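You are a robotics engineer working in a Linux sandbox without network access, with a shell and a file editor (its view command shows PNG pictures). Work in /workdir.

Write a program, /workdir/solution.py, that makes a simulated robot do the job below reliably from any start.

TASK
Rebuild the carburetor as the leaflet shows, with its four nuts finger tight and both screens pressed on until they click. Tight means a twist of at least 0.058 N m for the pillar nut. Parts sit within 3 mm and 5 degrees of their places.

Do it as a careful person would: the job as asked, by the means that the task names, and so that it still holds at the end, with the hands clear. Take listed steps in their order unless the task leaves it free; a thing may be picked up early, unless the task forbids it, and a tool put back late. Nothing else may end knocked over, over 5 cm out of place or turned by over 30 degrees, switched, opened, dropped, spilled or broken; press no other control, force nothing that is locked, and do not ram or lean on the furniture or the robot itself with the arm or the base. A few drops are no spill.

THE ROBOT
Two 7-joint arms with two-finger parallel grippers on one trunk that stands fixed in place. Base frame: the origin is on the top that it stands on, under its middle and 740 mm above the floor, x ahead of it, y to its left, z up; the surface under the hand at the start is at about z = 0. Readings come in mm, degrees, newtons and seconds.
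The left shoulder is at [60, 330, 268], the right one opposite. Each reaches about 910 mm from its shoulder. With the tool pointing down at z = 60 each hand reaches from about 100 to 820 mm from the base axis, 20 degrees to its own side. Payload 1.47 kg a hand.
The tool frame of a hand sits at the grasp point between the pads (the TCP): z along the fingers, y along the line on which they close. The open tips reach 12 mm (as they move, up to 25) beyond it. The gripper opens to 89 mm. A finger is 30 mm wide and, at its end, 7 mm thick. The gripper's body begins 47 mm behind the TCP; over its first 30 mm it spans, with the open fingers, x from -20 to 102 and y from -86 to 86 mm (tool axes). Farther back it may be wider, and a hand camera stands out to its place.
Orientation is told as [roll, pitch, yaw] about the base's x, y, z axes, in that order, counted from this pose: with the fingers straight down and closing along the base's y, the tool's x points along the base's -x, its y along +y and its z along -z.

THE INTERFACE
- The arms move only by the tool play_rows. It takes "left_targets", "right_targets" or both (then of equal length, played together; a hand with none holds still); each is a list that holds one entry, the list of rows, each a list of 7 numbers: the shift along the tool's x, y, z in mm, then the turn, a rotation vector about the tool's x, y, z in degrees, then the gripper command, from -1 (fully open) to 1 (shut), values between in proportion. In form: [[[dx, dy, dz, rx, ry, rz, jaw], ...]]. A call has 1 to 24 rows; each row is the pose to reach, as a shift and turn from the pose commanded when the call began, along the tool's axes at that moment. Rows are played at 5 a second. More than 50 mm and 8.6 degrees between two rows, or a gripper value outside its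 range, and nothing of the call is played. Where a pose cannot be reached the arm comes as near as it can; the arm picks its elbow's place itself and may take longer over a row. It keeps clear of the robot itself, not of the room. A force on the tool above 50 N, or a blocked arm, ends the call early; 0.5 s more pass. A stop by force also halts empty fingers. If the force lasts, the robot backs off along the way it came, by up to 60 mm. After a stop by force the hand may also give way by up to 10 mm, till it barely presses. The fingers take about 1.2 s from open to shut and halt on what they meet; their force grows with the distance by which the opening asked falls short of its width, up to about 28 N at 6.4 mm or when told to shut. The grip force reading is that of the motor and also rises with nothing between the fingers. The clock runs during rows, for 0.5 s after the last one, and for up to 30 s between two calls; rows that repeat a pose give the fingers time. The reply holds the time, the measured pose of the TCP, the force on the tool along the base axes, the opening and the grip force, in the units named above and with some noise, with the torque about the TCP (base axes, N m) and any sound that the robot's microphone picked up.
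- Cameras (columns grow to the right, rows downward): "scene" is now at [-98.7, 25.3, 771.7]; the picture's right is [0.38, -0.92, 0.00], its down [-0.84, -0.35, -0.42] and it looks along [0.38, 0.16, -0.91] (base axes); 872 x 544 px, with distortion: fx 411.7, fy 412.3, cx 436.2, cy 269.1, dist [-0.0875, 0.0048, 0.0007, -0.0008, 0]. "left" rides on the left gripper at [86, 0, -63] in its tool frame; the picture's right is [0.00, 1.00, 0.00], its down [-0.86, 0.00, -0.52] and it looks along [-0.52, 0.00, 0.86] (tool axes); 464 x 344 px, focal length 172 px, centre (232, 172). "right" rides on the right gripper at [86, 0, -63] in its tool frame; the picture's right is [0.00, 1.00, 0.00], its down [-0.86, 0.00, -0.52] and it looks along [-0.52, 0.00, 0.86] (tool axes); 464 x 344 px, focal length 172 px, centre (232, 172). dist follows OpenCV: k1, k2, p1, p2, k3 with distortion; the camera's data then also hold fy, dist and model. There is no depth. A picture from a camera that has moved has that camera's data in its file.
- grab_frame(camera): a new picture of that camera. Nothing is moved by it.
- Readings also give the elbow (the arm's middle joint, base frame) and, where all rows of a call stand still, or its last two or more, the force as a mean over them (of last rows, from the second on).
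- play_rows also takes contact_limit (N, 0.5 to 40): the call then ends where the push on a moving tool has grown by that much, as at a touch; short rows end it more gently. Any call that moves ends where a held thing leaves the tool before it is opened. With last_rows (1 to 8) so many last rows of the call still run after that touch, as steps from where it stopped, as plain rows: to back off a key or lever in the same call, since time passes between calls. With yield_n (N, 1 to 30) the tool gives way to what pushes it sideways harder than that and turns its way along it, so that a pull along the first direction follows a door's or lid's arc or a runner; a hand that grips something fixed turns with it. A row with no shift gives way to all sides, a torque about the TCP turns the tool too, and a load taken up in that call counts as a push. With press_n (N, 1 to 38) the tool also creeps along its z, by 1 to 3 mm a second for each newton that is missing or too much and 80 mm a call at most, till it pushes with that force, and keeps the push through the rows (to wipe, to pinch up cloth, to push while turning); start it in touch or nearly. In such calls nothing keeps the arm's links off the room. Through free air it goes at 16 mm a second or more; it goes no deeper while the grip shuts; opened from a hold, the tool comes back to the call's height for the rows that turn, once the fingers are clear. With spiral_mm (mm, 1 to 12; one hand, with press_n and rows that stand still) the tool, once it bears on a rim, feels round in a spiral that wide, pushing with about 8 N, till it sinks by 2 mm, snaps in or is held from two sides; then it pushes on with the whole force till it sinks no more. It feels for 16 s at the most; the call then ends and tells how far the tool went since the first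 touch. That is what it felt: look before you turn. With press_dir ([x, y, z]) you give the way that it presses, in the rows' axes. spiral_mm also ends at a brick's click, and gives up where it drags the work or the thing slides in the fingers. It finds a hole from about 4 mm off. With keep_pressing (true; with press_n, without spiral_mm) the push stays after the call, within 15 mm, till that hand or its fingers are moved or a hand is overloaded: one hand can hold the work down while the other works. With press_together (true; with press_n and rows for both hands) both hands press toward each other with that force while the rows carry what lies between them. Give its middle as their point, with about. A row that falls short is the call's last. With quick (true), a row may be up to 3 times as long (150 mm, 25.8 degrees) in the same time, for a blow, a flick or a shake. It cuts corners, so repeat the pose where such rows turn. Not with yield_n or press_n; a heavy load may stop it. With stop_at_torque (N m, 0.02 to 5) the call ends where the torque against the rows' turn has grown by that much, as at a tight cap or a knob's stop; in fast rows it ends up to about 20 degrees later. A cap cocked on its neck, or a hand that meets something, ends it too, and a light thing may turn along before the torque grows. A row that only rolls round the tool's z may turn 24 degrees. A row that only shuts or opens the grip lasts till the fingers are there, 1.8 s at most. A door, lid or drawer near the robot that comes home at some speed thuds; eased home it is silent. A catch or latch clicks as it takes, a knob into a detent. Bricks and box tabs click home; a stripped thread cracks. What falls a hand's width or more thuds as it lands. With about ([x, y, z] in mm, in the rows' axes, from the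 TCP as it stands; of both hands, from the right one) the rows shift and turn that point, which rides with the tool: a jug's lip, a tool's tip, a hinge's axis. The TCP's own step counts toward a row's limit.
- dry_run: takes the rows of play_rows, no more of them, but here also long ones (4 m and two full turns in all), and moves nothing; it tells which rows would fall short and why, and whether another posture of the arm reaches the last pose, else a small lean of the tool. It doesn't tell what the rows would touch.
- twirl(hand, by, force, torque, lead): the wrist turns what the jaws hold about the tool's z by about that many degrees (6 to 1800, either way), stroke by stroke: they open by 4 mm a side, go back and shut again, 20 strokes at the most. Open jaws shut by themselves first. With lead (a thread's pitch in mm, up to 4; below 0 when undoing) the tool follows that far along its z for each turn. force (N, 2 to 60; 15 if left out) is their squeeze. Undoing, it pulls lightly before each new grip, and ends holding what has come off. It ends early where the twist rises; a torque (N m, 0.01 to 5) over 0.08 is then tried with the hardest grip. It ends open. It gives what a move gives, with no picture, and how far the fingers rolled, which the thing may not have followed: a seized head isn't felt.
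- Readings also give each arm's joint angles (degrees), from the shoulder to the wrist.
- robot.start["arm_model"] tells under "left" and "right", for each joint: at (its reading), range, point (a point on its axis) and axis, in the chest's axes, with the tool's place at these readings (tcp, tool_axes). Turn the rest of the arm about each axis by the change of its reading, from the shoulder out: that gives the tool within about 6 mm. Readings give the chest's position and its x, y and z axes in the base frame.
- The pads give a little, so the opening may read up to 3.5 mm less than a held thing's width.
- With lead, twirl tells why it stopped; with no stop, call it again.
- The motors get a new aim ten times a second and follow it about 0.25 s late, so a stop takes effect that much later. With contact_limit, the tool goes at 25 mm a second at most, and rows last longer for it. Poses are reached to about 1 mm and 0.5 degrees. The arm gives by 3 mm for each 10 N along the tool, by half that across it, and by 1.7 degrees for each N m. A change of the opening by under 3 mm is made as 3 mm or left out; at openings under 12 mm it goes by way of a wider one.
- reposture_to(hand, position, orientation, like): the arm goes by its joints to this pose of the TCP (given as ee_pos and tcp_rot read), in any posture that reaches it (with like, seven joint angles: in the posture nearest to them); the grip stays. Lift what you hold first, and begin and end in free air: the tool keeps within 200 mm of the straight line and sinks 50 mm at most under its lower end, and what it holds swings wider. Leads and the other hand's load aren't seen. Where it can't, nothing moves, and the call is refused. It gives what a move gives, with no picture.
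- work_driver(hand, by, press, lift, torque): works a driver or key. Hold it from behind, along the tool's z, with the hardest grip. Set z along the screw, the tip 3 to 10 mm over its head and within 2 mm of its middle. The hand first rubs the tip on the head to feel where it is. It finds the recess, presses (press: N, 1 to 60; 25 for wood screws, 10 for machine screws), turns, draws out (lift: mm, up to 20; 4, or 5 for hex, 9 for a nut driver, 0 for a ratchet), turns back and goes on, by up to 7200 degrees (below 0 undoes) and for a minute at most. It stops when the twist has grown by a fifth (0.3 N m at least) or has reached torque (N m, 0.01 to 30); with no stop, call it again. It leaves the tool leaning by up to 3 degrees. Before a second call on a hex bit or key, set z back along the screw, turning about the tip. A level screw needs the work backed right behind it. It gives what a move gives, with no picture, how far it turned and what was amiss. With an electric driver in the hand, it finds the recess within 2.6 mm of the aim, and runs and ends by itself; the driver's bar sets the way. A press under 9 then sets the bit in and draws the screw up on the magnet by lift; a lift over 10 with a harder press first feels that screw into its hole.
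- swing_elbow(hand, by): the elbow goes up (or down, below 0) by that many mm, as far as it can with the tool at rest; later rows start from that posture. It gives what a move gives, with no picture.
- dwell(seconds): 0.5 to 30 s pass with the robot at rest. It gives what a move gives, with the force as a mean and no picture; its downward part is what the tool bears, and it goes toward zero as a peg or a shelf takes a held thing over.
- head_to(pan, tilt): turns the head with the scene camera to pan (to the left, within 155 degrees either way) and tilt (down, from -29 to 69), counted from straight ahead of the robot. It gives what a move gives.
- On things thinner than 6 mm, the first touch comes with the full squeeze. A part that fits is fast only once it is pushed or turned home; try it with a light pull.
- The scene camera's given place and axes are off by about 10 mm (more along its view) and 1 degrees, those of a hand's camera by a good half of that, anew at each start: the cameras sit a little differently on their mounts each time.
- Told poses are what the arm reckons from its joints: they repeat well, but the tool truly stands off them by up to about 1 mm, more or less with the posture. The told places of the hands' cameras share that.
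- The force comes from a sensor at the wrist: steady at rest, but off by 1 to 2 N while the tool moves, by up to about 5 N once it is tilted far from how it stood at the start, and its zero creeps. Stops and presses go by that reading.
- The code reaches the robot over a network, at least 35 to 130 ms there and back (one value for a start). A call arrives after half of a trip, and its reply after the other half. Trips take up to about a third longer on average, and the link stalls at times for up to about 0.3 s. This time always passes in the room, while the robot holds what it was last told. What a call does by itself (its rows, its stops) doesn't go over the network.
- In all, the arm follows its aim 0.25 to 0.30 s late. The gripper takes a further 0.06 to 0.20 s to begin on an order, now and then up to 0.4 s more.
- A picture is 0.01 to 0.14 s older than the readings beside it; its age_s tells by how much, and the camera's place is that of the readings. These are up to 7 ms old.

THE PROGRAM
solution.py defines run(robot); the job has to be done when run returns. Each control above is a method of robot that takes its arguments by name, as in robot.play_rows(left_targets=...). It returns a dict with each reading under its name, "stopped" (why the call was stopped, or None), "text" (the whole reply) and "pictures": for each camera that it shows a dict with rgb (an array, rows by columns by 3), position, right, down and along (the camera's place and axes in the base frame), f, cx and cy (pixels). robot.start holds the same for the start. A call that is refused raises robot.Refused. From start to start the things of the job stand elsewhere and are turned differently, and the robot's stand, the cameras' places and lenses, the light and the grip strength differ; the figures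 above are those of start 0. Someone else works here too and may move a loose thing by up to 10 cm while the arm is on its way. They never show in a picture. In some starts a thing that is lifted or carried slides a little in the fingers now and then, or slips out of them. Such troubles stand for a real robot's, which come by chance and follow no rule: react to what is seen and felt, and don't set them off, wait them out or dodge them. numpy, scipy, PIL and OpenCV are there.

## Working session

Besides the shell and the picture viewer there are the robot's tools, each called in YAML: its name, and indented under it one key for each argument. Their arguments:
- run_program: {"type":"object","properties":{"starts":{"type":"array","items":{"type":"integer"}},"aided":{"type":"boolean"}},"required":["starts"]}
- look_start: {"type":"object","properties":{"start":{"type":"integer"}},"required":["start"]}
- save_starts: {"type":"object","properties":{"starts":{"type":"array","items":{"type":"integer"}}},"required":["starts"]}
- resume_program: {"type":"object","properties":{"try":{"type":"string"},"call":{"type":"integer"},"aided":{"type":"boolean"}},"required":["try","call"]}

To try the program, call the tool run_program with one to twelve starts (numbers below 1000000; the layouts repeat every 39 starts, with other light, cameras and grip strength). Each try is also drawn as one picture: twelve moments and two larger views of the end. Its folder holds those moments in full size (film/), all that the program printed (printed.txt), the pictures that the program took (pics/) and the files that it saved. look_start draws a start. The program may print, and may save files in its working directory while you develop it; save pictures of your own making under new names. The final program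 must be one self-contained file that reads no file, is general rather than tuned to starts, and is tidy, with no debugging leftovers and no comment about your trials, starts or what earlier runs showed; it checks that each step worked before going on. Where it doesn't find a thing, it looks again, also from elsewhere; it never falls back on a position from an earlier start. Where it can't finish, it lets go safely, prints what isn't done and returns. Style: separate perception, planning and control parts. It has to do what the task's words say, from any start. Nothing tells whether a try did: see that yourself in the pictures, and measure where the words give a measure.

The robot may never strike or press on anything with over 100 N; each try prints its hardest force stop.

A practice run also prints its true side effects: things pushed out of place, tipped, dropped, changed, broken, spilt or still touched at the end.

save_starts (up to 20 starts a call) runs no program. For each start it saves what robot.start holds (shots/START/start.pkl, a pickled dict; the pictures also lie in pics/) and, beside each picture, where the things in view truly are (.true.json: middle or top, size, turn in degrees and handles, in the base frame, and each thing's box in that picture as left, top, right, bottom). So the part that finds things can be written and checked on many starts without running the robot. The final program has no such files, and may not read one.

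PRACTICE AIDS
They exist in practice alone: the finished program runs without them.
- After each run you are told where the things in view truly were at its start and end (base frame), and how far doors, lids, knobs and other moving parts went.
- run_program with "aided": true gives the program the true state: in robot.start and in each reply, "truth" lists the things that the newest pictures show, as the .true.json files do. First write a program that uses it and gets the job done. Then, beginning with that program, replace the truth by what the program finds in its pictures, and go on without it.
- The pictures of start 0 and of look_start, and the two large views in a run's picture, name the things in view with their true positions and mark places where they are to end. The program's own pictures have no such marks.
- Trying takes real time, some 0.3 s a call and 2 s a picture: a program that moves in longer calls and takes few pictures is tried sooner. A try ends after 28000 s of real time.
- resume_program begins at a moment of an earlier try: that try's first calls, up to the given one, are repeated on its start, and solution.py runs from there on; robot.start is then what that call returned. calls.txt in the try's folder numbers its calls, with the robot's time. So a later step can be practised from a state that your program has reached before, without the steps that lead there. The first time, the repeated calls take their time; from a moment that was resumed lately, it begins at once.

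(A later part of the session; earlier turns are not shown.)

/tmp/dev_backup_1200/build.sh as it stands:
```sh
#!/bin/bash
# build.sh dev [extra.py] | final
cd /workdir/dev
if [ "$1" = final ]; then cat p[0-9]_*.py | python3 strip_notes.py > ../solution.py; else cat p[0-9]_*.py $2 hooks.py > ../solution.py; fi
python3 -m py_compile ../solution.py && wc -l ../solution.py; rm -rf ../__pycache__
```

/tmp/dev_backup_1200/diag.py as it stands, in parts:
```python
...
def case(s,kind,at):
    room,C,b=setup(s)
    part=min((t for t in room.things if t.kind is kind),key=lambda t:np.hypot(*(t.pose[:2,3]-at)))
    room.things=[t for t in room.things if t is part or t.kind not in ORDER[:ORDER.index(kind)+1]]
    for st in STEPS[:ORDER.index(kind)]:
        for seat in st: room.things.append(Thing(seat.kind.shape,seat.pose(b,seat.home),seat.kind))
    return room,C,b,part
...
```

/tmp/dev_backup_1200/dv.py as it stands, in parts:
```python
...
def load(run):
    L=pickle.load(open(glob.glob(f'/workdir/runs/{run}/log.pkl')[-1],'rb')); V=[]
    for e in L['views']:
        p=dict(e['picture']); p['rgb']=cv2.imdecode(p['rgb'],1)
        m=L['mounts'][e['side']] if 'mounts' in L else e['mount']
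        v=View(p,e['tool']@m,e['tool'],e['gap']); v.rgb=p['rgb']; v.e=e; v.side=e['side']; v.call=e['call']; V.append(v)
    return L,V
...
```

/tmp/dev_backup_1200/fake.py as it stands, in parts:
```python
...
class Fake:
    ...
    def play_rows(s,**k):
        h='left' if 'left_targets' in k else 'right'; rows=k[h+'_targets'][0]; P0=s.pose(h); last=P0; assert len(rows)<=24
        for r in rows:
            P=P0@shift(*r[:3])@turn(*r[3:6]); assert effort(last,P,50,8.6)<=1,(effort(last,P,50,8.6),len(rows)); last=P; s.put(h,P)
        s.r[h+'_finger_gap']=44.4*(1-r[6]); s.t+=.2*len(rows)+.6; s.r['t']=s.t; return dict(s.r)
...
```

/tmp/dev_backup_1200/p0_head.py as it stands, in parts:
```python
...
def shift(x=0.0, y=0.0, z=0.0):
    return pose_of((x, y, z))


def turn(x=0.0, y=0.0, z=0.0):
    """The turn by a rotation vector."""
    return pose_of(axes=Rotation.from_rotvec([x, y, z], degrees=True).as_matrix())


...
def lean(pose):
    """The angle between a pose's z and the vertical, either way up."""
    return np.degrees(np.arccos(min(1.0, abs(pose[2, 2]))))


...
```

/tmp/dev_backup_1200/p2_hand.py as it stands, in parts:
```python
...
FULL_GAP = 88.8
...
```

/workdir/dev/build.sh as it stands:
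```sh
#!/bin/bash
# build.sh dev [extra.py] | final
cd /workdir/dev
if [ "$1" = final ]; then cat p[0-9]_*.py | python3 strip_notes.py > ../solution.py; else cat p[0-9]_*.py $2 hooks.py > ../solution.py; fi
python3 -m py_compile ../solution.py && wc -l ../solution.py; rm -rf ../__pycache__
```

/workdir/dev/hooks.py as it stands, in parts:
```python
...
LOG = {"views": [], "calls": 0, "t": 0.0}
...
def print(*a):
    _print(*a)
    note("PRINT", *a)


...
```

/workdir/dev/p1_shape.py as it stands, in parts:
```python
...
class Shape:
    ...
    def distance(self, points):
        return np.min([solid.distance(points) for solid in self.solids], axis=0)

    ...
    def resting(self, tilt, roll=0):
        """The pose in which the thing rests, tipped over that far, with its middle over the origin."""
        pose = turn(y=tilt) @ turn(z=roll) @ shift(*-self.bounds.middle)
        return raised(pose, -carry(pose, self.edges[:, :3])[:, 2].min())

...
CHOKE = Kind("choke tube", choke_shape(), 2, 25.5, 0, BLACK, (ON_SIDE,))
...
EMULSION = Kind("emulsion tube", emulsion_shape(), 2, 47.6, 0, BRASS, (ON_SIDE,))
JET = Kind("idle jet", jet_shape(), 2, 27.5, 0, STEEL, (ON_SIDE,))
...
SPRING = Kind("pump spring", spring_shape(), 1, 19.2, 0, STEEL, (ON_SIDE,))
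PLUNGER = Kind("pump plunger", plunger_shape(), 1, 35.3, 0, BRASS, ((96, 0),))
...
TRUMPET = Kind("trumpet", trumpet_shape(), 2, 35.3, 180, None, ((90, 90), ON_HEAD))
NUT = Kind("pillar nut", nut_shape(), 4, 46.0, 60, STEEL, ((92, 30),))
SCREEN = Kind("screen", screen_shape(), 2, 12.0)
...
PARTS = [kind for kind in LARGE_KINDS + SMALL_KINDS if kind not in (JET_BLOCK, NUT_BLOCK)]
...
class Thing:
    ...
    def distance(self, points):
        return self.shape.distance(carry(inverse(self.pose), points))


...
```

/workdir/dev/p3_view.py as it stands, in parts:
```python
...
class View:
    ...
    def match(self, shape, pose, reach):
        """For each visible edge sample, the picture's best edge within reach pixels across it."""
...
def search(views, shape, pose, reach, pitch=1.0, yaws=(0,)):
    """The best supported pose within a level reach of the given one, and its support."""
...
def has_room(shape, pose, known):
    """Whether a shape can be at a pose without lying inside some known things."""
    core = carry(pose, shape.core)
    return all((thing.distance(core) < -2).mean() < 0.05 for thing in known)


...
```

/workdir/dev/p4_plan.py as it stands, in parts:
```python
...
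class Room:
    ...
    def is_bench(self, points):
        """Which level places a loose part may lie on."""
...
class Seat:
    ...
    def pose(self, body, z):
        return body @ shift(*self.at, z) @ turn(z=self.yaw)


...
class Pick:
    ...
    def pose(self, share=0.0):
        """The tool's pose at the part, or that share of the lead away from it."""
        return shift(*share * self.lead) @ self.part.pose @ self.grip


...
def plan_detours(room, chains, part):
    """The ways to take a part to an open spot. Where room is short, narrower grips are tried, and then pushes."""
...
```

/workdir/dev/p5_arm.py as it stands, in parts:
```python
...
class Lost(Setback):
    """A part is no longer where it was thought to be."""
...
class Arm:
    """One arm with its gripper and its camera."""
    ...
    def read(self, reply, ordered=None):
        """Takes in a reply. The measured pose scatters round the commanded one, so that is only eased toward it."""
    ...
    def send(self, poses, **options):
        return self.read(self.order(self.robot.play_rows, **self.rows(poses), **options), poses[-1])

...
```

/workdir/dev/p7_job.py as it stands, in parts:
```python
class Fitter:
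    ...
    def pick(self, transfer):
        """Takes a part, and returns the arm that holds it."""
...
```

```bash
cd /workdir/dev; cat evplan.py; cat > /tmp/a.py <<'EOF'
exec(open('diag.py').read())
import time
def note(*a): pass
rng=np.random.default_rng(1)
def story(s,kind,at,yaw,fall):
    room,C,b,part=case(s,kind,at); sh=kind.shape.fallen
    part.shape=sh; part.pose=shift(*at)@turn(z=yaw)@sh.resting(*fall); out=[]
    if not has_room(sh,part.pose,[t for t in room.things if t is not part]+[room.body]) or not room.is_bench(part.middle): return
    for _ in range(4):
        t=time.time(); P=plan_detours(room,{c:2 for c in C.values()},part)
        if not P: out.append('STUCK'); break
        p=min(P,key=lambda p:p.cost)
        what='push' if isinstance(p,Push) else 'right' if p.goal[2,2]>.9 else 'relay'
        out.append(f"{what}({len(P)},{time.time()-t:.0f}s) {p.cost:.1f}/{p.pick.cost:.1f} lean {lean(p.pick.pose()):.0f}")
        part.pose=p.goal
        if what=='right': break
    print(s,kind.name,np.round(at),yaw,' | '.join(out),flush=True)
for at in [(154.8,95.7),(220,132),(277,151),(277,221)]:
    for yaw in (0,90,180,270): story(7,NUT,at,yaw,NUT.falls[0])
EOF
timeout 560 python3 - < /tmp/a.py
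```

```text
exec(open('det.py').read())
def setup(s):
    b,F,leaf=pickle.load(open(f'/workdir/dev/stock/{s}.pkl','rb'))
    room,C=new_room(s,b); room.things=[Thing(K[n].shape,p,K[n]) for n,p in F]
    room.leaflet=Thing(LEAFLET,leaf)
    for t in truth(s):
        k=NAME.get(t['name'])
        if k in SMALL_KINDS and room.count(k)<k.count and all(np.hypot(*(f.pose[:2,3]-t['centre'][:2]))>8 for f in room.things if f.kind is k):
            room.things.append(Thing(k.shape,shift(*t['centre'][:2],4*(k is EMULSION)),k))
    return room,C,b
7 pillar nut [155.  96.] 0 relay(164,4s) 9.2/3.2 lean 2 | right(70,2s) 6.6/2.7 lean 47
7 pillar nut [155.  96.] 90 relay(176,5s) 9.3/3.2 lean 8 | right(54,1s) 5.9/3.0 lean 56
7 pillar nut [155.  96.] 180 right(21,1s) 10.4/6.6 lean 38
7 pillar nut [155.  96.] 270 relay(162,4s) 9.9/3.9 lean 2 | right(70,2s) 6.6/2.7 lean 47
7 pillar nut [220 132] 0 right(106,2s) 5.5/2.4 lean 65
7 pillar nut [220 132] 90 right(102,3s) 9.4/6.6 lean 56
7 pillar nut [220 132] 180 right(79,2s) 8.7/5.8 lean 56
7 pillar nut [220 132] 270 relay(191,4s) 8.5/2.7 lean 2 | right(70,2s) 6.6/2.7 lean 47
7 pillar nut [277 151] 0 right(75,2s) 6.2/2.5 lean 56
7 pillar nut [277 151] 90 right(83,2s) 7.0/3.4 lean 29
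7 pillar nut [277 151] 180 right(83,2s) 8.2/5.0 lean 29
7 pillar nut [277 151] 270 relay(244,5s) 8.2/2.7 lean 2 | right(70,2s) 6.6/2.7 lean 47
7 pillar nut [277 221] 0 right(60,1s) 6.5/2.7 lean 47
7 pillar nut [277 221] 90 right(72,1s) 6.4/3.5 lean 56
7 pillar nut [277 221] 180 relay(240,4s) 8.3/2.9 lean 8 | right(66,2s) 6.0/3.1 lean 38
7 pillar nut [277 221] 270 right(49,1s) 6.5/2.8 lean 29
```

```bash
cd /workdir/dev; cat > /tmp/a.py <<'EOF'
import glob,re,pickle,os,numpy as np
n=0
for d in sorted(glob.glob('/workdir/runs/0[123]*')):
    f=d+'/notes.txt'
    if not os.path.exists(f) or int(os.path.basename(d)[:3])<19: continue
    lines=open(f).read().split('\n')
    body=None
    for l in lines:
        m=re.search(r'calibrated \w+ \d+ [\d.]+ \[\s*([-\d.]+)\s+([-\d.]+)',l)
        if m: body=np.array([float(m[1]),float(m[2])])
    picks=sum(' gripped' in l for l in lines); n+=picks
    ev=[]
    for i,l in enumerate(lines):
        if 'slipped out' in l and 'PRINT' in l:
            m=re.search(r'\[\s*([-\d.]+)\s+([-\d.]+)\s+([-\d.]+)\s*\]',lines[i+1].split('SETBACK')[1])
            p=np.array([float(x) for x in m.groups()])
            t=int(re.match(r'\[\d+ (\d+)s',l)[1]); g=[int(re.match(r'\[\d+ (\d+)s',x)[1]) for x in lines[:i] if ' gripped' in x][-1]
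            nxt=next((x for x in lines[i+1:] if 'FOUND' in x or 'nowhere' in x or 'PLAN' in x),'')
            ev.append(f"   {l.split('the ')[1].split(' slip')[0]} +{t-g}s rel {(p[:2]-body).round() if body is not None else None} z {p[2]:.0f} -> {nxt[:80]}")
    print(os.path.basename(d),picks,'moved',sum("isn't where" in l and 'PRINT' in l for l in lines))
    for e in ev: print(e)
print(n)
EOF
python3 - < /tmp/a.py
```

```text
019_start12 12 moved 0
019_start15 10 moved 0
019_start4 10 moved 0
019_start7 10 moved 0
020_start4 7 moved 1
   pillar nut +4s rel None z 117 -> [392 674s] FOUND pillar nut [370.36 305.8   24.67] 0 0.53
021_start0 12 moved 1
021_start10 5 moved 0
021_start13 3 moved 0
021_start14 7 moved 0
021_start16 8 moved 0
021_start19 10 moved 0
021_start2 11 moved 0
021_start5 11 moved 0
022_start0 28 moved 0
022_start1 29 moved 1
022_start10 23 moved 0
   pillar nut +3s rel [ 40. 259.] z 118 -> [393 859s] FOUND pillar nut [309.65 333.17  24.77] 0 0.74
022_start11 26 moved 1
022_start13 25 moved 0
022_start16 22 moved 0
022_start18 24 moved 1
022_start5 27 moved 0
   booster venturi +2s rel [  13. -372.] z 61 -> [145 285s] FOUND booster venturi [ 320.31 -298.07   11.53] 0 0.84
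   cover +3s rel [-17. 183.] z 125 -> [341 630s] FOUND cover [287.51 255.36  16.67] 0 0.95
   pillar nut +4s rel [ 42. 210.] z 118 -> [474 1170s] FOUND pillar nut [350.43 342.15  24.82] 0 0.61
023_start16 0 moved 0
024_start0 0 moved 0
025_start16 0 moved 0
026_start16 0 moved 0
027_start16 0 moved 0
028_start16 0 moved 0
029_start16 0 moved 0
030_start16 0 moved 0
031_start16 0 moved 0
032_start16 3 moved 0
033_start12 24 moved 0
033_start14 24 moved 1
033_start15 24 moved 1
033_start17 23 moved 0
033_start19 24 moved 0
033_start2 26 moved 0
   float +4s rel [-42.   3.] z 187 -> [244 465s] FOUND float [220.33  14.29  16.54] 0 0.88
   screen +6s rel [ 1. 45.] z 212 -> 
033_start3 23 moved 0
033_start4 26 moved 0
   booster venturi +5s rel [-193.   11.] z 256 -> [144 297s] FOUND booster venturi [111.91  34.39  11.15] 0 0.92
033_start6 28 moved 1
   booster venturi +2s rel [150.  -7.] z 66 -> [124 233s] FOUND booster venturi [398.67 264.41  11.5 ] 0 0.86
   cover +4s rel [-125.  199.] z 131 -> [319 567s] FOUND cover [128.78 476.37  16.77] 0 0.91
   cover +2s rel [ -59. -236.] z 61 -> [358 634s] FOUND cover [195.63  37.6   16.82] 0 0.95
   pillar nut +3s rel [-160.  309.] z 119 -> [622 1356s] FOUND pillar nut [ 66.41 578.72  24.47] 0 0.48
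033_start7 27 moved 1
   booster venturi +6s rel [-48. -51.] z 184 -> [169 368s] FOUND booster venturi [184.57 -27.86  12.11] 0 0.83
   idle jet +6s rel [  59. -184.] z 56 -> [284 613s] FOUND idle jet [ 319.15 -208.99   13.78] 0 0.71
   pillar nut +4s rel [ 73. 249.] z 103 -> [819 2098s] FOUND pillar nut [277.29 221.68   6.82] 88 0.58
033_start8 28 moved 1
   screen +2s rel [143.   0.] z 61 -> [636 1759s] FOUND screen [447.97 111.07  10.1 ] 0 0.71
033_start9 26 moved 0
034_start16 0 moved 0
626
```

```bash
cd /workdir/dev; cat > x3.py <<'EOF'


# experiment: drop each kind of part once, somewhere on its way, to practise the recovery
_rng = np.random.default_rng()
_to_drop = {k.name for k in PARTS if _rng.random() < (0.8 if k in (EMULSION, SPRING, PLUNGER, JET) else 0.5 if k in (CHOKE, TRUMPET, NUT, SCREEN) else 0.25)}
_play = Arm.play


def _dropping_play(self, poses, **options):
    if self.load and self.load.part.kind.name in _to_drop and len(poses) > 9 and not options:
        room = LOG["crew"].room
        ks = [k for k in range(3, len(poses)) if min(room.body.distance(p[:3, 3] * [1, 1, 0] + [0, 0, 110]) for p in poses[k - 2:k + 1]) > 35 + self.load.part.shape.radius and poses[k][2, 3] < 200]
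        if ks:
            k = int(_rng.choice(ks))
            _to_drop.discard(self.load.part.kind.name)
            rows = self.rows(poses[:k + 1])
            for row in rows[self.side + "_targets"][0][-3:]:
                row[6] = float(1 - 2 * min((self.load.width + 8) / FULL_GAP, 1))
            self.read(self.robot.play_rows(**rows), poses[k])
            load, self.load = self.load, None
            note("INJECTED", load.part.kind.name, self.pose[:3, 3])
            self.send([self.commanded] * 3)
            raise Lost(load.part, (self.pose @ load.pose)[:3, 3], "was dropped for practice")
    return _play(self, poses, **options)


Arm.play = _dropping_play
EOF
./build.sh dev x3.py; ls fake.py; sed -n 1,40p fake.py
```

```text
2516 ../solution.py
fake.py
# a stand-in robot with perfect motion and blank pictures, for checking plans offline
class Fake:
    class Refused(Exception): pass
    def __init__(s,n):
        s.start=pickle.load(open(f'/workdir/shots/{n}/start.pkl','rb')); s.r=dict(s.start); s.t=0
        s.C={h:Chain(s.start['arm_model'][h],np.array(s.start['chest position'])) for h in ('left','right')}
    def pose(s,h): return pose_of(s.r[h+'_ee_pos'],Rotation.from_euler('xyz',s.r[h+'_tcp_rot'],degrees=True).as_matrix())@HAND_DOWN
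    def put(s,h,P,like=None):
        s.r[h+'_ee_pos']=P[:3,3]; s.r[h+'_tcp_rot']=Rotation.from_matrix((P@HAND_DOWN)[:3,:3]).as_euler('xyz',degrees=True)
        Q=s.C[h].postures(P); q=np.array(s.r[h+'_joint angles'] if like is None else like)
        if not len(Q): print('  unreachable',h,P[:3,3]); return
        k=np.linalg.norm(Q-q,axis=1).argmin()
        if like is None and np.abs(Q[k]-q)[3:].max()>35: print('  jump',h,P[:3,3].round(),q.round(),Q[k].round())
        s.r[h+'_joint angles']=Q[k]
    def play_rows(s,**k):
        h='left' if 'left_targets' in k else 'right'; rows=k[h+'_targets'][0]; P0=s.pose(h); last=P0; assert len(rows)<=24
        for r in rows:
            P=P0@shift(*r[:3])@turn(*r[3:6]); assert effort(last,P,50,8.6)<=1,(effort(last,P,50,8.6),len(rows)); last=P; s.put(h,P)
        s.r[h+'_finger_gap']=44.4*(1-r[6]); s.t+=.2*len(rows)+.6; s.r['t']=s.t; return dict(s.r)
    def grab_frame(s,camera):
        p=dict(s.start['pictures'][camera]); c=s.pose(camera)@CAMERA_MOUNT
        p.update(position=c[:3,3],right=c[:3,0],down=c[:3,1],along=c[:3,2]); return {'pictures':{camera:p}}
```

run_program:
  starts: [2,7,12,6,19,5,16,11]

```text
start 2: the program ran to its end; ended at 4001 s after 1865 calls; force stops 0; side effects: none; picture: runs/035_start2/film.png
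truly, at the start (base frame, mm): choke tube middle [184.0, -332.0, 13.0], turned 126.0 degrees; choke tube middle [328.0, -279.0, 13.0], turned 3.0 degrees; booster venturi middle [346.0, -166.0, 12.0], turned 166.0 degrees; booster venturi middle [535.0, -310.0, 12.0], turned 82.0 degrees; emulsion tube middle [461.0, -99.0, 28.0], turned -90.0 degrees; emulsion tube middle [461.0, -145.0, 28.0], turned -81.0 degrees; idle jet middle [291.0, -189.0, 14.0], turned 66.0 degrees; idle jet middle [208.0, -82.0, 14.0], turned 147.0 degrees; fuel float middle [164.0, -18.0, 17.0], turned 95.0 degrees; pump spring middle [402.0, -206.0, 10.0], turned -126.0 degrees; pump plunger middle [578.0, -245.0, 18.0], turned -173.0 degrees; carburetor cover middle [224.0, 194.0, 17.0], turned -164.0 degrees; air trumpet middle [190.0, 359.0, 18.0], turned 70.0 degrees; air trumpet middle [517.0, 384.0, 18.0], turned 28.0 degrees; pillar nut middle [381.0, 325.0, 25.0], turned -29.0 degrees; pillar nut middle [435.0, 45.0, 25.0], turned 29.0 degrees
truly, at the end (base frame, mm): choke tube middle [306.0, -19.0, 80.0], turned 147.0 degrees; booster venturi middle [305.0, 69.0, 105.0], turned 90.0 degrees; booster venturi middle [306.0, -19.0, 105.0], turned 89.0 degrees; pump plunger middle [377.0, -20.0, 112.0], turned -83.0 degrees; carburetor cover middle [325.0, 25.0, 135.0], turned -90.0 degrees; air trumpet middle [305.0, 70.0, 142.0], turned 91.0 degrees; air trumpet middle [545.0, 356.0, 25.0], turned -75.0 degrees; pillar nut middle [381.0, 325.0, 25.0], turned -29.0 degrees; pillar nut middle [473.0, -13.0, 25.0], turned 173.0 degrees; pillar nut middle [345.0, 339.0, 25.0], turned 8.0 degrees; gauze screen middle [483.0, 114.0, 12.0], turned -108.0 degrees; gauze screen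 middle [162.0, -145.0, 12.0], turned 27.0 degrees; cylinder head middle [320.0, -695.0, 59.0], turned -90.0 degrees; blue towel middle [103.0, 741.0, 20.0], its own corners [[115.0, 854.0, 1.0], [106.0, 740.0, 1.0], [66.0, 638.0, 1.0], [213.0, 770.0, 1.0]], 31% lying open; yellow tray middle [345.0, 643.0, 18.0], turned -90.0 degrees; exhaust bucket middle [250.0, -523.0, 11.0], turned 90.0 degrees
Setback: the choke tube isn't where it was.
Setback: the idle jet was dropped for practice.
Setback: the pump spring was dropped for practice.
Setback: the cover was dropped for practice.
Setback: the trumpet was dropped for practice.
Setback: one trumpet is nowhere to be seen.
Setback: the trumpet isn't where it was.
Setback: the left arm fell short of its aim.
Setback: one trumpet is nowhere to be seen.
Setback: the left arm fell short of its aim.
Setback: one trumpet is nowhere to be seen.
Setback: the left arm fell short of its aim.
Setback: one trumpet is nowhere to be seen.
Setback: the left arm fell short of its aim.
Setback: one trumpet is nowhere to be seen.
Setback: the left arm fell short of its aim.
Setback: one trumpet is nowhere to be seen.
Setback: one trumpet is nowhere to be seen.
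Setback: the left arm fell short of its aim.
Setback: one trumpet is nowhere to be seen.
Setback: one trumpet is nowhere to be seen.
Stopped: the trumpet could not be fitted. Not done: trumpet, pillar nut, pillar nut, pillar nut, pillar nut, screen, screen.

start 7: the program ran to its end; ended at 3019 s after 1484 calls; force stops 0; side effects: none; picture: runs/035_start7/film.png
truly, at the start (base frame, mm): choke tube middle [137.0, 23.0, 13.0], turned 144.0 degrees; choke tube middle [316.0, -141.0, 13.0], turned 122.0 degrees; booster venturi middle [283.0, -315.0, 12.0], turned -40.0 degrees; booster venturi middle [150.0, -58.0, 12.0], turned 171.0 degrees; emulsion tube middle [409.0, -190.0, 28.0], turned -86.0 degrees; emulsion tube middle [413.0, -236.0, 28.0], turned -77.0 degrees; idle jet middle [180.0, -114.0, 14.0], turned 166.0 degrees; idle jet middle [466.0, -169.0, 14.0], turned 131.0 degrees; fuel float middle [136.0, -174.0, 17.0], turned 59.0 degrees; pump spring middle [500.0, -293.0, 10.0], turned -110.0 degrees; pump plunger middle [350.0, -245.0, 18.0], turned -37.0 degrees; carburetor cover middle [195.0, 164.0, 17.0], turned 53.0 degrees; air trumpet middle [244.0, 353.0, 18.0], turned -89.0 degrees; air trumpet middle [373.0, 367.0, 18.0], turned 167.0 degrees; pillar nut middle [327.0, 154.0, 25.0], turned 87.0 degrees; pillar nut middle [496.0, 267.0, 25.0], turned 105.0 degrees
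truly, at the end (base frame, mm): choke tube middle [255.0, 20.0, 80.0], turned -174.0 degrees; choke tube middle [255.0, -70.0, 80.0], turned 126.0 degrees; booster venturi middle [255.0, 20.0, 105.0], turned -90.0 degrees; booster venturi middle [255.0, -71.0, 105.0], turned -89.0 degrees; emulsion tube middle [272.0, -36.0, 93.0], turned -42.0 degrees; emulsion tube middle [272.0, -15.0, 93.0], turned -35.0 degrees; idle jet middle [387.0, -210.0, 4.0], turned 0.0 degrees; fuel float middle [136.0, -174.0, 17.0], turned 59.0 degrees; pump spring middle [497.0, -289.0, 10.0], turned -106.0 degrees; pump plunger middle [350.0, -245.0, 18.0], turned -37.0 degrees; carburetor cover middle [195.0, 164.0, 17.0], turned 53.0 degrees; air trumpet middle [244.0, 353.0, 18.0], turned -89.0 degrees; air trumpet middle [373.0, 367.0, 18.0], turned 167.0 degrees; pillar nut middle [327.0, 154.0, 25.0], turned 87.0 degrees; pillar nut middle [496.0, 267.0, 25.0], turned 105.0 degrees; pillar nut middle [327.0, 260.0, 25.0], turned 152.0 degrees
Setback: the emulsion tube was dropped for practice.
Setback: the emulsion tube isn't where it was.
Setback: the idle jet was dropped for practice.
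Setback: the idle jet didn't come between the fingers.
Setback: the idle jet can't be reached.
Setback: one idle jet is nowhere to be seen.
Setback: the idle jet didn't come between the fingers.
Setback: one idle jet is nowhere to be seen.
Setback: the left arm fell short of its aim.
Setback: the idle jet can't be reached.
Setback: the left arm fell short of its aim.
Setback: the left arm fell short of its aim.
Stopped: the idle jet could not be fitted. Not done: idle jet, float, pump spring, pump plunger, cover, trumpet, trumpet, pillar nut, pillar nut, pillar nut, pillar nut, screen, screen.

start 12: the program ran to its end; ended at 3988 s after 1987 calls; force stops 0; side effects: none; picture: runs/035_start12/film.png
truly, at the start (base frame, mm): choke tube middle [433.0, 150.0, 13.0], turned 0.0 degrees; choke tube middle [258.0, 38.0, 13.0], turned -37.0 degrees; booster venturi middle [463.0, 351.0, 12.0], turned 167.0 degrees; booster venturi middle [426.0, -131.0, 12.0], turned -165.0 degrees; emulsion tube middle [476.0, 88.0, 28.0], turned -85.0 degrees; emulsion tube middle [481.0, 42.0, 28.0], turned -76.0 degrees; idle jet middle [399.0, 73.0, 14.0], turned -51.0 degrees; fuel float middle [374.0, -17.0, 17.0], turned 30.0 degrees; pump spring middle [170.0, -74.0, 10.0], turned -55.0 degrees; pump plunger middle [252.0, -89.0, 18.0], turned -175.0 degrees; carburetor cover middle [268.0, 425.0, 17.0], turned -1.0 degrees; air trumpet middle [142.0, 230.0, 18.0], turned 173.0 degrees; air trumpet middle [464.0, 571.0, 18.0], turned -5.0 degrees; pillar nut middle [558.0, 485.0, 25.0], turned -42.0 degrees; pillar nut middle [382.0, 508.0, 25.0], turned 107.0 degrees; pillar nut middle [421.0, 203.0, 25.0], turned 71.0 degrees
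truly, at the end (base frame, mm): booster venturi middle [305.0, 180.0, 105.0], turned 90.0 degrees; booster venturi middle [305.0, 270.0, 105.0], turned 88.0 degrees; pump plunger middle [377.0, 180.0, 112.0], turned -116.0 degrees; carburetor cover middle [326.0, 225.0, 135.0], turned -90.0 degrees; air trumpet middle [305.0, 271.0, 142.0], turned 91.0 degrees; air trumpet middle [461.0, 525.0, 29.0], turned -15.0 degrees; pillar nut middle [558.0, 485.0, 25.0], turned -42.0 degrees; gauze screen middle [176.0, 65.0, 12.0], turned 55.0 degrees; camshaft rest middle [365.0, -717.0, 17.0], turned 0.0 degrees; bearing bridge middle [330.0, -820.0, 10.0], turned -88.0 degrees; yellow tray middle [345.0, 843.0, 18.0], turned -90.0 degrees; bearing bridge middle [330.0, -875.0, 10.0], turned -92.0 degrees; cylinder head middle [320.0, -495.0, 59.0], turned -90.0 degrees; blue towel middle [103.0, 938.0, 18.0], its own corners [[109.0, 1057.0, 3.0], [106.0, 940.0, 1.0], [50.0, 832.0, 1.0], [218.0, 949.0, 1.0]], 31% lying open
Setback: the emulsion tube was dropped for practice.
Setback: the emulsion tube isn't where it was.
Setback: one emulsion tube is nowhere to be seen.
Setback: the left arm fell short of its aim.
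Setback: the emulsion tube isn't where it was.
Setback: the idle jet was dropped for practice.
Setback: the pump spring was dropped for practice.
Setback: the left arm fell short of its aim.
Setback: the left arm fell short of its aim.
Setback: the pump plunger was dropped for practice.
Setback: the trumpet was dropped for practice.
Setback: the trumpet doesn't go in.
Setback: the trumpet can't be reached.
Setback: the trumpet isn't where it was.
Setback: the left arm fell short of its aim.
Setback: the trumpet didn't come between the fingers.
Setback: the trumpet didn't come between the fingers.
Setback: the trumpet can't be reached.
Setback: the trumpet isn't where it was.
Setback: one trumpet is nowhere to be seen.
Setback: the trumpet is blocked, or has been moved.
Stopped: the trumpet could not be fitted. Not done: trumpet, pillar nut, pillar nut, pillar nut, pillar nut, screen, screen.

start 6: the program ran to its end; ended at 2627 s after 1213 calls; force stops 0; side effects: none; picture: runs/035_start6/film.png
truly, at the start (base frame, mm): choke tube middle [126.0, -65.0, 13.0], turned -170.0 degrees; choke tube middle [410.0, -44.0, 13.0], turned 171.0 degrees; booster venturi middle [403.0, 271.0, 12.0], turned -144.0 degrees; booster venturi middle [228.0, 121.0, 12.0], turned -178.0 degrees; emulsion tube middle [410.0, 186.0, 28.0], turned -86.0 degrees; emulsion tube middle [413.0, 140.0, 28.0], turned -77.0 degrees; idle jet middle [464.0, 286.0, 14.0], turned 136.0 degrees; idle jet middle [218.0, 71.0, 14.0], turned 120.0 degrees; fuel float middle [71.0, 156.0, 17.0], turned -144.0 degrees; pump spring middle [261.0, -38.0, 10.0], turned -167.0 degrees; pump plunger middle [294.0, 122.0, 18.0], turned -4.0 degrees; carburetor cover middle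 [125.0, 476.0, 17.0], turned 90.0 degrees; air trumpet middle [274.0, 529.0, 18.0], turned -100.0 degrees; air trumpet middle [366.0, 656.0, 18.0], turned -110.0 degrees; pillar nut middle [327.0, 393.0, 25.0], turned 153.0 degrees; pillar nut middle [66.0, 578.0, 25.0], turned 49.0 degrees
truly, at the end (base frame, mm): booster venturi middle [255.0, 230.0, 105.0], turned -90.0 degrees; pump plunger middle [327.0, 230.0, 112.0], turned -74.0 degrees; carburetor cover middle [275.0, 275.0, 135.0], turned -90.0 degrees; air trumpet middle [255.0, 320.0, 142.0], turned -89.0 degrees; air trumpet middle [255.0, 230.0, 142.0], turned -91.0 degrees; pillar nut middle [213.0, 230.0, 153.0], turned 97.0 degrees; pillar nut middle [213.0, 320.0, 153.0], turned 22.0 degrees; pillar nut middle [297.0, 320.0, 153.0], turned 154.0 degrees; pillar nut middle [297.0, 230.0, 153.0], turned -115.0 degrees; gauze screen middle [296.0, 490.0, 12.0], turned 140.0 degrees; gauze screen middle [255.0, 320.0, 162.0], turned -14.0 degrees; bearing bridge middle [280.0, -770.0, 10.0], turned -88.0 degrees; camshaft rest middle [315.0, -667.0, 17.0], turned 0.0 degrees; bearing bridge middle [280.0, -825.0, 10.0], turned -92.0 degrees; yellow tray middle [295.0, 893.0, 18.0], turned -90.0 degrees; cylinder head middle [270.0, -445.0, 59.0], turned -90.0 degrees
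Setback: the idle jet was dropped for practice.
Setback: the pump spring was dropped for practice.
Setback: the pump plunger was dropped for practice.
Setback: the cover was dropped for practice.
Setback: the trumpet was dropped for practice.
Setback: the pillar nut was dropped for practice.
Setback: the screen was dropped for practice.
Setback: the screen isn't on its trumpet.
Setback: one screen is nowhere to be seen.
Setback: the screen doesn't go in.
Setback: the screen doesn't go in.
Setback: the screen doesn't go in.
Setback: the screen doesn't go in.
Setback: the screen doesn't go in.
Stopped: the screen could not be fitted. Not done: screen, screen.

start 19: the program ran to its end; ended at 2697 s after 1230 calls; force stops 0; side effects: none; picture: runs/035_start19/film.png
truly, at the start (base frame, mm): choke tube middle [482.0, 108.0, 13.0], turned -120.0 degrees; choke tube middle [204.0, -13.0, 13.0], turned -22.0 degrees; booster venturi middle [450.0, -284.0, 12.0], turned -101.0 degrees; booster venturi middle [329.0, -129.0, 12.0], turned 34.0 degrees; emulsion tube middle [457.0, -63.0, 28.0], turned -81.0 degrees; emulsion tube middle [464.0, -109.0, 28.0], turned -72.0 degrees; idle jet middle [521.0, -49.0, 14.0], turned -117.0 degrees; fuel float middle [341.0, -258.0, 17.0], turned -61.0 degrees; pump spring middle [322.0, -41.0, 10.0], turned -116.0 degrees; pump plunger middle [420.0, 5.0, 18.0], turned 169.0 degrees; carburetor cover middle [208.0, 248.0, 17.0], turned 9.0 degrees; air trumpet middle [202.0, 423.0, 18.0], turned -113.0 degrees; air trumpet middle [339.0, 428.0, 18.0], turned 124.0 degrees; pillar nut middle [460.0, 20.0, 25.0], turned -78.0 degrees; pillar nut middle [499.0, 224.0, 25.0], turned 76.0 degrees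; pillar nut middle [330.0, 203.0, 25.0], turned -82.0 degrees
truly, at the end (base frame, mm): choke tube middle [305.0, 120.0, 80.0], turned -75.0 degrees; choke tube middle [305.0, 30.0, 80.0], turned -86.0 degrees; booster venturi middle [305.0, 31.0, 105.0], turned -91.0 degrees; booster venturi middle [305.0, 120.0, 105.0], turned 90.0 degrees; fuel float middle [341.0, -258.0, 17.0], turned -61.0 degrees; pump spring middle [322.0, -41.0, 10.0], turned -116.0 degrees; pump plunger middle [420.0, 5.0, 18.0], turned 169.0 degrees; carburetor cover middle [208.0, 248.0, 17.0], turned 9.0 degrees; air trumpet middle [202.0, 423.0, 18.0], turned -113.0 degrees; air trumpet middle [339.0, 428.0, 18.0], turned 124.0 degrees; pillar nut middle [460.0, 20.0, 25.0], turned -78.0 degrees; pillar nut middle [499.0, 224.0, 25.0], turned 76.0 degrees; pillar nut middle [330.0, 203.0, 25.0], turned -82.0 degrees; pillar nut middle [388.0, 250.0, 25.0], turned -136.0 degrees; gauze screen middle [158.0, 83.0, 12.0], turned -26.0 degrees; gauze screen middle [121.0, -17.0, 12.0], turned -77.0 degrees
Setback: the left arm fell short of its aim.
Setback: the emulsion tube was dropped for practice.
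Setback: the emulsion tube isn't where it was.
Setback: the left arm fell short of its aim.
Setback: the left arm fell short of its aim.
Setback: the emulsion tube isn't where it was.
Setback: the idle jet was dropped for practice.
Setback: the idle jet is blocked, or has been moved.
Setback: the right arm fell short of its aim.
Setback: the idle jet can't be reached.
Setback: the idle jet can't be reached.
Setback: the idle jet can't be reached.
Setback: the right arm fell short of its aim.
Setback: the right arm fell short of its aim.
Setback: the idle jet is blocked, or has been moved.
Setback: one idle jet is nowhere to be seen.
Setback: the idle jet can't be reached.
Setback: the idle jet can't be reached.
Stopped: the idle jet could not be fitted. Not done: idle jet, float, pump spring, pump plunger, cover, trumpet, trumpet, pillar nut, pillar nut, pillar nut, pillar nut, screen, screen.

start 5: the program ran to its end; ended at 2375 s after 956 calls; force stops 0; side effects: none; picture: runs/035_start5/film.png
truly, at the start (base frame, mm): choke tube middle [201.0, -101.0, 13.0], turned 15.0 degrees; choke tube middle [150.0, -215.0, 13.0], turned 116.0 degrees; booster venturi middle [317.0, -297.0, 12.0], turned 131.0 degrees; booster venturi middle [479.0, 94.0, 12.0], turned 150.0 degrees; emulsion tube middle [452.0, -118.0, 28.0], turned -118.0 degrees; emulsion tube middle [430.0, -158.0, 28.0], turned -109.0 degrees; idle jet middle [262.0, -69.0, 14.0], turned -106.0 degrees; idle jet middle [195.0, -267.0, 14.0], turned 173.0 degrees; fuel float middle [555.0, -207.0, 17.0], turned 107.0 degrees; pump spring middle [169.0, 104.0, 10.0], turned -53.0 degrees; pump plunger middle [208.0, 24.0, 18.0], turned 18.0 degrees; carburetor cover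 middle [288.0, 257.0, 17.0], turned -88.0 degrees; air trumpet middle [342.0, 415.0, 18.0], turned -113.0 degrees; air trumpet middle [545.0, 417.0, 18.0], turned -84.0 degrees; pillar nut middle [171.0, 360.0, 7.0], turned -80.0 degrees; pillar nut middle [192.0, 431.0, 25.0], turned 38.0 degrees
truly, at the end (base frame, mm): booster venturi middle [305.0, 30.0, 105.0], turned 91.0 degrees; pump plunger middle [377.0, 30.0, 112.0], turned 9.0 degrees; carburetor cover middle [326.0, 75.0, 135.0], turned -90.0 degrees; air trumpet middle [305.0, 119.0, 142.0], turned -90.0 degrees; air trumpet middle [304.0, 31.0, 142.0], turned -66.0 degrees; pillar nut middle [263.0, 30.0, 153.0], turned 69.0 degrees; pillar nut middle [263.0, 120.0, 153.0], turned -52.0 degrees; pillar nut middle [347.0, 30.0, 153.0], turned 166.0 degrees; pillar nut middle [347.0, 120.0, 153.0], turned 20.0 degrees; gauze screen middle [304.0, 31.0, 165.0], turned 0.0 degrees; gauze screen middle [305.0, 119.0, 165.0], turned -103.0 degrees; cylinder head middle [320.0, -645.0, 59.0], turned -90.0 degrees; yellow tray middle [345.0, 693.0, 18.0], turned -90.0 degrees; blue towel middle [103.0, 791.0, 20.0], its own corners [[116.0, 904.0, 1.0], [106.0, 790.0, 1.0], [66.0, 688.0, 1.0], [214.0, 819.0, 1.0]], 31% lying open; camshaft rest middle [365.0, -867.0, 17.0], turned 0.0 degrees; exhaust bucket middle [250.0, -473.0, 11.0], turned 90.0 degrees
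Setback: the emulsion tube was dropped for practice.
Setback: the emulsion tube didn't come between the fingers.
Setback: the emulsion tube can't be reached.
Setback: the emulsion tube can't be reached.
Setback: the pump spring was dropped for practice.
Setback: the right arm was stopped: stopped in row 1 (right hand): the arm was blocked (forearm on something outside); the commanded pose is now the measured one.
Setback: the pump spring isn't where it was.
Setback: the trumpet was dropped for practice.
Setback: the trumpet isn't where it was.
The carburetor is rebuilt.

start 16: the program ran to its end; ended at 2178 s after 1223 calls; force stops 0; side effects: none; picture: runs/035_start16/film.png
truly, at the start (base frame, mm): choke tube middle [278.0, 194.0, 13.0], turned -68.0 degrees; choke tube middle [53.0, 94.0, 13.0], turned 164.0 degrees; booster venturi middle [301.0, 72.0, 12.0], turned 105.0 degrees; booster venturi middle [373.0, 450.0, 12.0], turned -128.0 degrees; emulsion tube middle [480.0, 221.0, 28.0], turned -83.0 degrees; emulsion tube middle [486.0, 175.0, 28.0], turned -74.0 degrees; idle jet middle [398.0, 127.0, 14.0], turned -1.0 degrees; fuel float middle [380.0, -24.0, 17.0], turned 6.0 degrees; pump spring middle [221.0, 23.0, 10.0], turned 22.0 degrees; pump plunger middle [103.0, 85.0, 18.0], turned -27.0 degrees; carburetor cover middle [210.0, 520.0, 17.0], turned 132.0 degrees; air trumpet middle [269.0, 718.0, 18.0], turned 36.0 degrees; air trumpet middle [452.0, 658.0, 18.0], turned -88.0 degrees; pillar nut middle [351.0, 643.0, 25.0], turned -128.0 degrees; pillar nut middle [418.0, 248.0, 25.0], turned 118.0 degrees; pillar nut middle [375.0, 551.0, 25.0], turned 153.0 degrees
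truly, at the end (base frame, mm): booster venturi middle [305.0, 370.0, 105.0], turned 89.0 degrees; booster venturi middle [305.0, 281.0, 105.0], turned -92.0 degrees; emulsion tube middle [474.0, 197.0, 46.0], turned -41.0 degrees; idle jet middle [398.0, 127.0, 14.0], turned -1.0 degrees; fuel float middle [380.0, -24.0, 17.0], turned 6.0 degrees; pump spring middle [221.0, 23.0, 10.0], turned 22.0 degrees; pump plunger middle [103.0, 85.0, 18.0], turned -27.0 degrees; carburetor cover middle [210.0, 520.0, 17.0], turned 132.0 degrees; air trumpet middle [206.0, 689.0, 18.0], turned 34.0 degrees; air trumpet middle [452.0, 658.0, 18.0], turned -88.0 degrees; pillar nut middle [351.0, 643.0, 25.0], turned -128.0 degrees; pillar nut middle [418.0, 248.0, 25.0], turned 118.0 degrees; pillar nut middle [375.0, 551.0, 25.0], turned 153.0 degrees; pillar nut middle [532.0, 642.0, 25.0], turned -106.0 degrees; gauze screen middle [172.0, 315.0, 12.0], turned 5.0 degrees; gauze screen middle [470.0, -26.0, 12.0], turned 175.0 degrees
Setback: the choke tube was dropped for practice.
Setback: the booster venturi was dropped for practice.
Setback: the emulsion tube was dropped for practice.
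Setback: one emulsion tube is nowhere to be seen.
Setback: one emulsion tube is nowhere to be seen.
Setback: one emulsion tube is nowhere to be seen.
Setback: one emulsion tube is nowhere to be seen.
Setback: the emulsion tube can't be reached.
Setback: one emulsion tube is nowhere to be seen.
Setback: one emulsion tube is nowhere to be seen.
Setback: one emulsion tube is nowhere to be seen.
Setback: one emulsion tube is nowhere to be seen.
Stopped: the emulsion tube could not be fitted. Not done: emulsion tube, idle jet, idle jet, float, pump spring, pump plunger, cover, trumpet, trumpet, pillar nut, pillar nut, pillar nut, pillar nut, screen, screen.

start 11: the program ran to its end; ended at 1702 s after 953 calls; force stops 0; side effects: none; picture: runs/035_start11/film.png
truly, at the start (base frame, mm): choke tube middle [178.0, 507.0, 13.0], turned 32.0 degrees; choke tube middle [558.0, 163.0, 13.0], turned 72.0 degrees; booster venturi middle [410.0, 64.0, 12.0], turned 121.0 degrees; booster venturi middle [163.0, 296.0, 12.0], turned -43.0 degrees; emulsion tube middle [473.0, 255.0, 28.0], turned -89.0 degrees; emulsion tube middle [474.0, 209.0, 28.0], turned -80.0 degrees; idle jet middle [514.0, 352.0, 14.0], turned -156.0 degrees; idle jet middle [448.0, 355.0, 14.0], turned -23.0 degrees; fuel float middle [115.0, 189.0, 17.0], turned -44.0 degrees; pump spring middle [307.0, 184.0, 10.0], turned -155.0 degrees; pump plunger middle [391.0, 275.0, 18.0], turned -156.0 degrees; carburetor cover middle [179.0, 648.0, 17.0], turned -81.0 degrees; air trumpet middle [335.0, 701.0, 18.0], turned -116.0 degrees; air trumpet middle [468.0, 774.0, 18.0], turned 38.0 degrees; pillar nut middle [579.0, 714.0, 25.0], turned 85.0 degrees; pillar nut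 middle [363.0, 616.0, 25.0], turned -164.0 degrees
truly, at the end (base frame, mm): booster venturi middle [305.0, 380.0, 105.0], turned -90.0 degrees; booster venturi middle [304.0, 470.0, 105.0], turned 90.0 degrees; idle jet middle [298.0, 433.0, 132.0], turned -60.0 degrees; fuel float middle [115.0, 189.0, 17.0], turned -44.0 degrees; carburetor cover middle [179.0, 648.0, 17.0], turned -81.0 degrees; air trumpet middle [335.0, 701.0, 18.0], turned -116.0 degrees; air trumpet middle [468.0, 774.0, 18.0], turned 38.0 degrees; pillar nut middle [579.0, 714.0, 25.0], turned 85.0 degrees; pillar nut middle [363.0, 616.0, 25.0], turned -164.0 degrees; pillar nut middle [240.0, 537.0, 25.0], turned 102.0 degrees; pillar nut middle [491.0, 488.0, 25.0], turned -40.0 degrees; gauze screen middle [362.0, 553.0, 12.0], turned -17.0 degrees; bridge nut middle [250.0, -5.0, 9.0], turned 90.0 degrees; bridge nut middle [305.0, -5.0, 9.0], turned 90.0 degrees; bridge nut middle [360.0, -5.0, 9.0], turned 90.0 degrees; intake bucket middle [250.0, -61.0, 11.0], turned 90.0 degrees
truly, parts that move: light switch rocker turns from -7 (shut) to 7 (open) degrees: 7 at the start, 7 to 7 on the way, 7 at the end
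Setback: the choke tube was dropped for practice.
Setback: the booster venturi was dropped for practice.
Setback: the emulsion tube was dropped for practice.
Setback: the emulsion tube didn't come between the fingers.
Setback: the idle jet isn't where it was.
Setback: the idle jet slipped out of the fingers.
Setback: the idle jet can't be reached.
Setback: the idle jet can't be reached.
Setback: one idle jet is nowhere to be seen.
Setback: the idle jet can't be reached.
Setback: the idle jet didn't come between the fingers.
Setback: one idle jet is nowhere to be seen.
Stopped: the idle jet could not be fitted. Not done: idle jet, idle jet, float, pump spring, pump plunger, cover, trumpet, trumpet, pillar nut, pillar nut, pillar nut, pillar nut, screen, screen.
Setback: the left arm fell short of its aim.
```

```bash
cd /workdir/runs; awk '/INJECTED idle/{f=1} f' 035_start7/notes.txt | grep -v "dry run" | cut -c1-200 | head -70
```

```text
[295 609s] INJECTED idle jet [399.7 -97.5 127.9]
[296 610s] PRINT Setback: the idle jet was dropped for practice.
[296 610s] SETBACK [400.1 -97.4 128.1] 0.0
[303 624s]   suspects idle jet [(np.float64(0.44), array([ 425., -108.])), (np.float64(0.34), array([ 431., -191.])), (np.float64(0.33), array([ 535., -239.])), (np.float64(0.25), array([359.,  42.]))
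[307 633s]   recognise idle jet [ 425.37 -107.59] 2 [(np.float64(0.24), 0), (np.float64(0.41), 90), (np.float64(0.35), 90)]
[311 639s]   recognise idle jet [ 431.33 -190.85] 2 [(np.float64(0.26), 0), (np.float64(0.25), 90), (np.float64(0.3), 90)]
[315 646s]   recognise idle jet [ 535.32 -238.83] 2 [(np.float64(0.1), 0), (np.float64(0.1), 90), (np.float64(0.13), 90)]
[338 689s]   suspects idle jet [(np.float64(0.47), array([ 425., -108.])), (np.float64(0.46), array([590., 189.])), (np.float64(0.3), array([466., 184.])), (np.float64(0.3), array([ 122., -162.])), (n
[343 703s]   recognise idle jet [590.35 189.19] 2 []
[347 710s]   recognise idle jet [466.32 184.4 ] 2 [(np.float64(0.15), 0)]
[356 740s]   recognise idle jet [ 122.25 -161.86] 2 [(np.float64(-0.01), 0)]
[401 802s]   suspects idle jet [(np.float64(0.46), array([ 425., -108.])), (np.float64(0.31), array([575., 300.])), (np.float64(0.3), array([ 141., -198.])), (np.float64(0.26), array([ 490., -198.])),
[405 814s]   recognise idle jet [574.74 299.59] 2 []
[413 834s]   recognise idle jet [ 141.12 -197.91] 3 [(np.float64(0.19), 0)]
[417 842s]   recognise idle jet [ 489.67 -197.95] 2 [(np.float64(0.08), 0), (np.float64(0.19), 90), (np.float64(0.22), 90)]
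[417 842s] FOUND idle jet [ 425.11 -107.32    3.58] 90 0.41
[418 842s] PLAN idle jet [ 180. -114.] right 14.46 2.52 lean 14 14 lead [-3.  1. 27.] gap 21 to [ 345. -310.    0.] [ 41.  -3. -30. 147.  -3.  36.  13.]
[422 863s]  seen [ 0.29 -0.04  0.  ] 0.0 0.69
[425 868s]  gripped 8.1 28.2 [-0.1 -0.2 -0.4] [-0.07  0.37 -0.24]
[429 880s]  put down [ 0.37  0.41 -0.07] [-0.4 -0.4  0.2]
[432 884s] PLAN idle jet [ 345. -309.] right 8.21 0.0 lean 0 0 lead [ 0.  0. 27.] gap 21.0 to [241. -14. 104.] [ 44. -17. -32. 157. -29.  48. -40.]
[434 888s]  seen [-0.19  0.33  0.  ] 0.0 0.6
[437 893s]  gripped 8.1 27.6 [-0.3 -0.5 -0.5] [-0.34 -0.27 -0.22]
[440 899s]   in hand 0.48 -0.0 0.48
[440 899s]  held [-0.49 -0.01 -0.04] 8.1
[440 899s]  site [0.   0.05 0.12] 0.9
[443 905s]  lowered False [0. 0.] [-0.35  0.17 -3.28] [-0.3 -0.5 -0.6]
[444 908s]  lowered False [0. 0.] [ -0.05   0.27 -14.28] [-0.3 -0.6 -0.6]
[446 910s]  sunk? 4.6
[449 912s] PLAN idle jet [ 431. -120.] right 2.21 0.5 lean 0 0 lead [ 0.  0. 20.] gap 0 to [ 380. -181.    4.] [ 69. -18.  -9. 142.  -4.  55. -12.]
[455 946s]  pushed None [ 0.09 -0.7   0.4 ]
[464 962s]   suspects idle jet [(np.float64(0.35), array([ 521., -230.])), (np.float64(0.33), array([ 382., -162.])), (np.float64(0.32), array([ 498., -290.])), (np.float64(0.3), array([ 489., -225.])
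[468 971s]   recognise idle jet [ 520.96 -230.46] 2 [(np.float64(0.21), 0)]
[472 977s]   recognise idle jet [ 382.38 -162.02] 2 [(np.float64(0.17), 0), (np.float64(0.39), 90), (np.float64(0.29), 90)]
[476 982s]   recognise idle jet [ 497.91 -290.38] 2 [(np.float64(0.44), 0), (np.float64(0.18), 90), (np.float64(0.09), 90)]
[476 982s] FOUND idle jet [ 498.04 -293.01   14.01] 0 0.44
[477 982s] PLAN idle jet [ 498. -293.] right 9.69 0.0 lean 0 0 lead [ 0.  0. 27.] gap 21.0 to [241. -35. 104.] [ 40.  -4. -43. 146.  -4.  36. -45.]
[480 991s]  seen [-4.02 -1.88  0.  ] 0.0 0.4
[483 996s]  closing again 15.1
[484 997s]  gripped 15.1 27.8 [ 0.  -0.5 -0.4] [ 0.18 -0.11  0.67]
[486 1000s] PRINT Setback: the idle jet didn't come between the fingers.
[486 1000s] SETBACK [ 493.8 -295.1   67.7] 21.3
[494 1014s]   suspects idle jet [(np.float64(0.41), array([ 377., -159.])), (np.float64(0.27), array([ 517., -234.])), (np.float64(0.27), array([ 496., -293.])), (np.float64(0.26), array([ 490., -200.
[498 1020s]   recognise idle jet [ 376.65 -159.12] 2 [(np.float64(0.21), 0), (np.float64(0.37), 90), (np.float64(0.27), 90)]
[502 1025s]   recognise idle jet [ 516.89 -233.66] 2 [(np.float64(0.16), 0), (np.float64(0.2), 90), (np.float64(0.18), 90)]
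[506 1030s]   recognise idle jet [ 489.66 -200.21] 2 [(np.float64(0.11), 0), (np.float64(0.17), 90), (np.float64(0.19), 90)]
[520 1055s]   suspects idle jet [(np.float64(0.43), array([ 382., -162.])), (np.float64(0.25), array([ 432., -187.])), (np.float64(0.24), array([ 496., -293.])), (np.float64(0.23), array([ 490., -207.
[527 1075s]   recognise idle jet [ 432.12 -187.04] 2 [(np.float64(0.23), 90), (np.float64(0.29), 90)]
[531 1081s]   recognise idle jet [ 495.94 -292.57] 2 [(np.float64(0.37), 0), (np.float64(0.01), 90), (np.float64(0.14), 90)]
[576 1148s]   suspects idle jet [(np.float64(0.4), array([ 382., -161.])), (np.float64(0.34), array([ 46., 182.])), (np.float64(0.27), array([ 36., 197.])), (np.float64(0.25), array([ 490., -200.])), 
[581 1164s]   recognise idle jet [ 45.83 182.36] 2 [(np.float64(0.16), 0)]
[589 1177s]   recognise idle jet [ 36.49 197.35] 4 []
[589 1177s]   recognise idle jet [  55.06 -404.48] 2 []
[589 1177s] FOUND idle jet [ 382.47 -162.6     3.54] 90 0.37
[590 1177s] PLAN idle jet [ 395. -169.] left 4.33 3.21 lean 0 0 lead [ 0.  0. 20.] gap 0 to [ 326. -209.    4.] [  6. -90.  57. 168.  58.  96.  62.]
[596 1208s]  pushed None [0.2 0.2 0. ]
[608 1235s]   suspects idle jet [(np.float64(0.47), array([ 376., -176.])), (np.float64(0.29), array([ 222., -115.])), (np.float64(0.22), array([ 484., -288.])), (np.float64(0.21), array([ 387., -207.
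[612 1242s]   recognise idle jet [ 375.53 -176.1 ] 2 [(np.float64(0.24), 0), (np.float64(0.38), 90), (np.float64(0.22), 90)]
[621 1270s]   recognise idle jet [ 221.83 -114.57] 3 [(np.float64(0.22), 0)]
[627 1286s]   recognise idle jet [ 484.24 -287.62] 2 [(np.float64(0.3), 0), (np.float64(0.1), 90), (np.float64(0.04), 90)]
[654 1332s]   suspects idle jet [(np.float64(0.35), array([ 490., -211.])), (np.float64(0.33), array([ 515., -229.])), (np.float64(0.32), array([ 374., -175.])), (np.float64(0.3), array([ 610., -379.]
[660 1351s]   recognise idle jet [ 489.77 -210.86] 2 [(np.float64(0.09), 0), (np.float64(0.18), 90), (np.float64(0.2), 90)]
[664 1356s]   recognise idle jet [ 515.14 -228.79] 2 []
[671 1371s]   recognise idle jet [ 609.89 -379.39] 3 [(np.float64(0.05), 0)]
[716 1437s]   suspects idle jet [(np.float64(0.44), array([ 374., -177.])), (np.float64(0.31), array([ 44., 181.])), (np.float64(0.3), array([ 37., 198.])), (np.float64(0.28), array([ 143., -196.])), 
[721 1455s]   recognise idle jet [ 44.38 180.54] 2 [(np.float64(0.17), 0)]
[729 1468s]   recognise idle jet [ 36.63 197.55] 4 []
[737 1490s]   recognise idle jet [ 142.63 -195.88] 3 [(np.float64(0.13), 0)]
[737 1490s] FOUND idle jet [ 375.52 -176.09    3.36] 90 0.38
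[740 1506s] UNWIND right [  66.9   10.8 -135.9  109.7    7.6   78.2 -106.2] [-57.46  -7.51  -6.7  109.81  -0.92  77.75 -99.  ]
```

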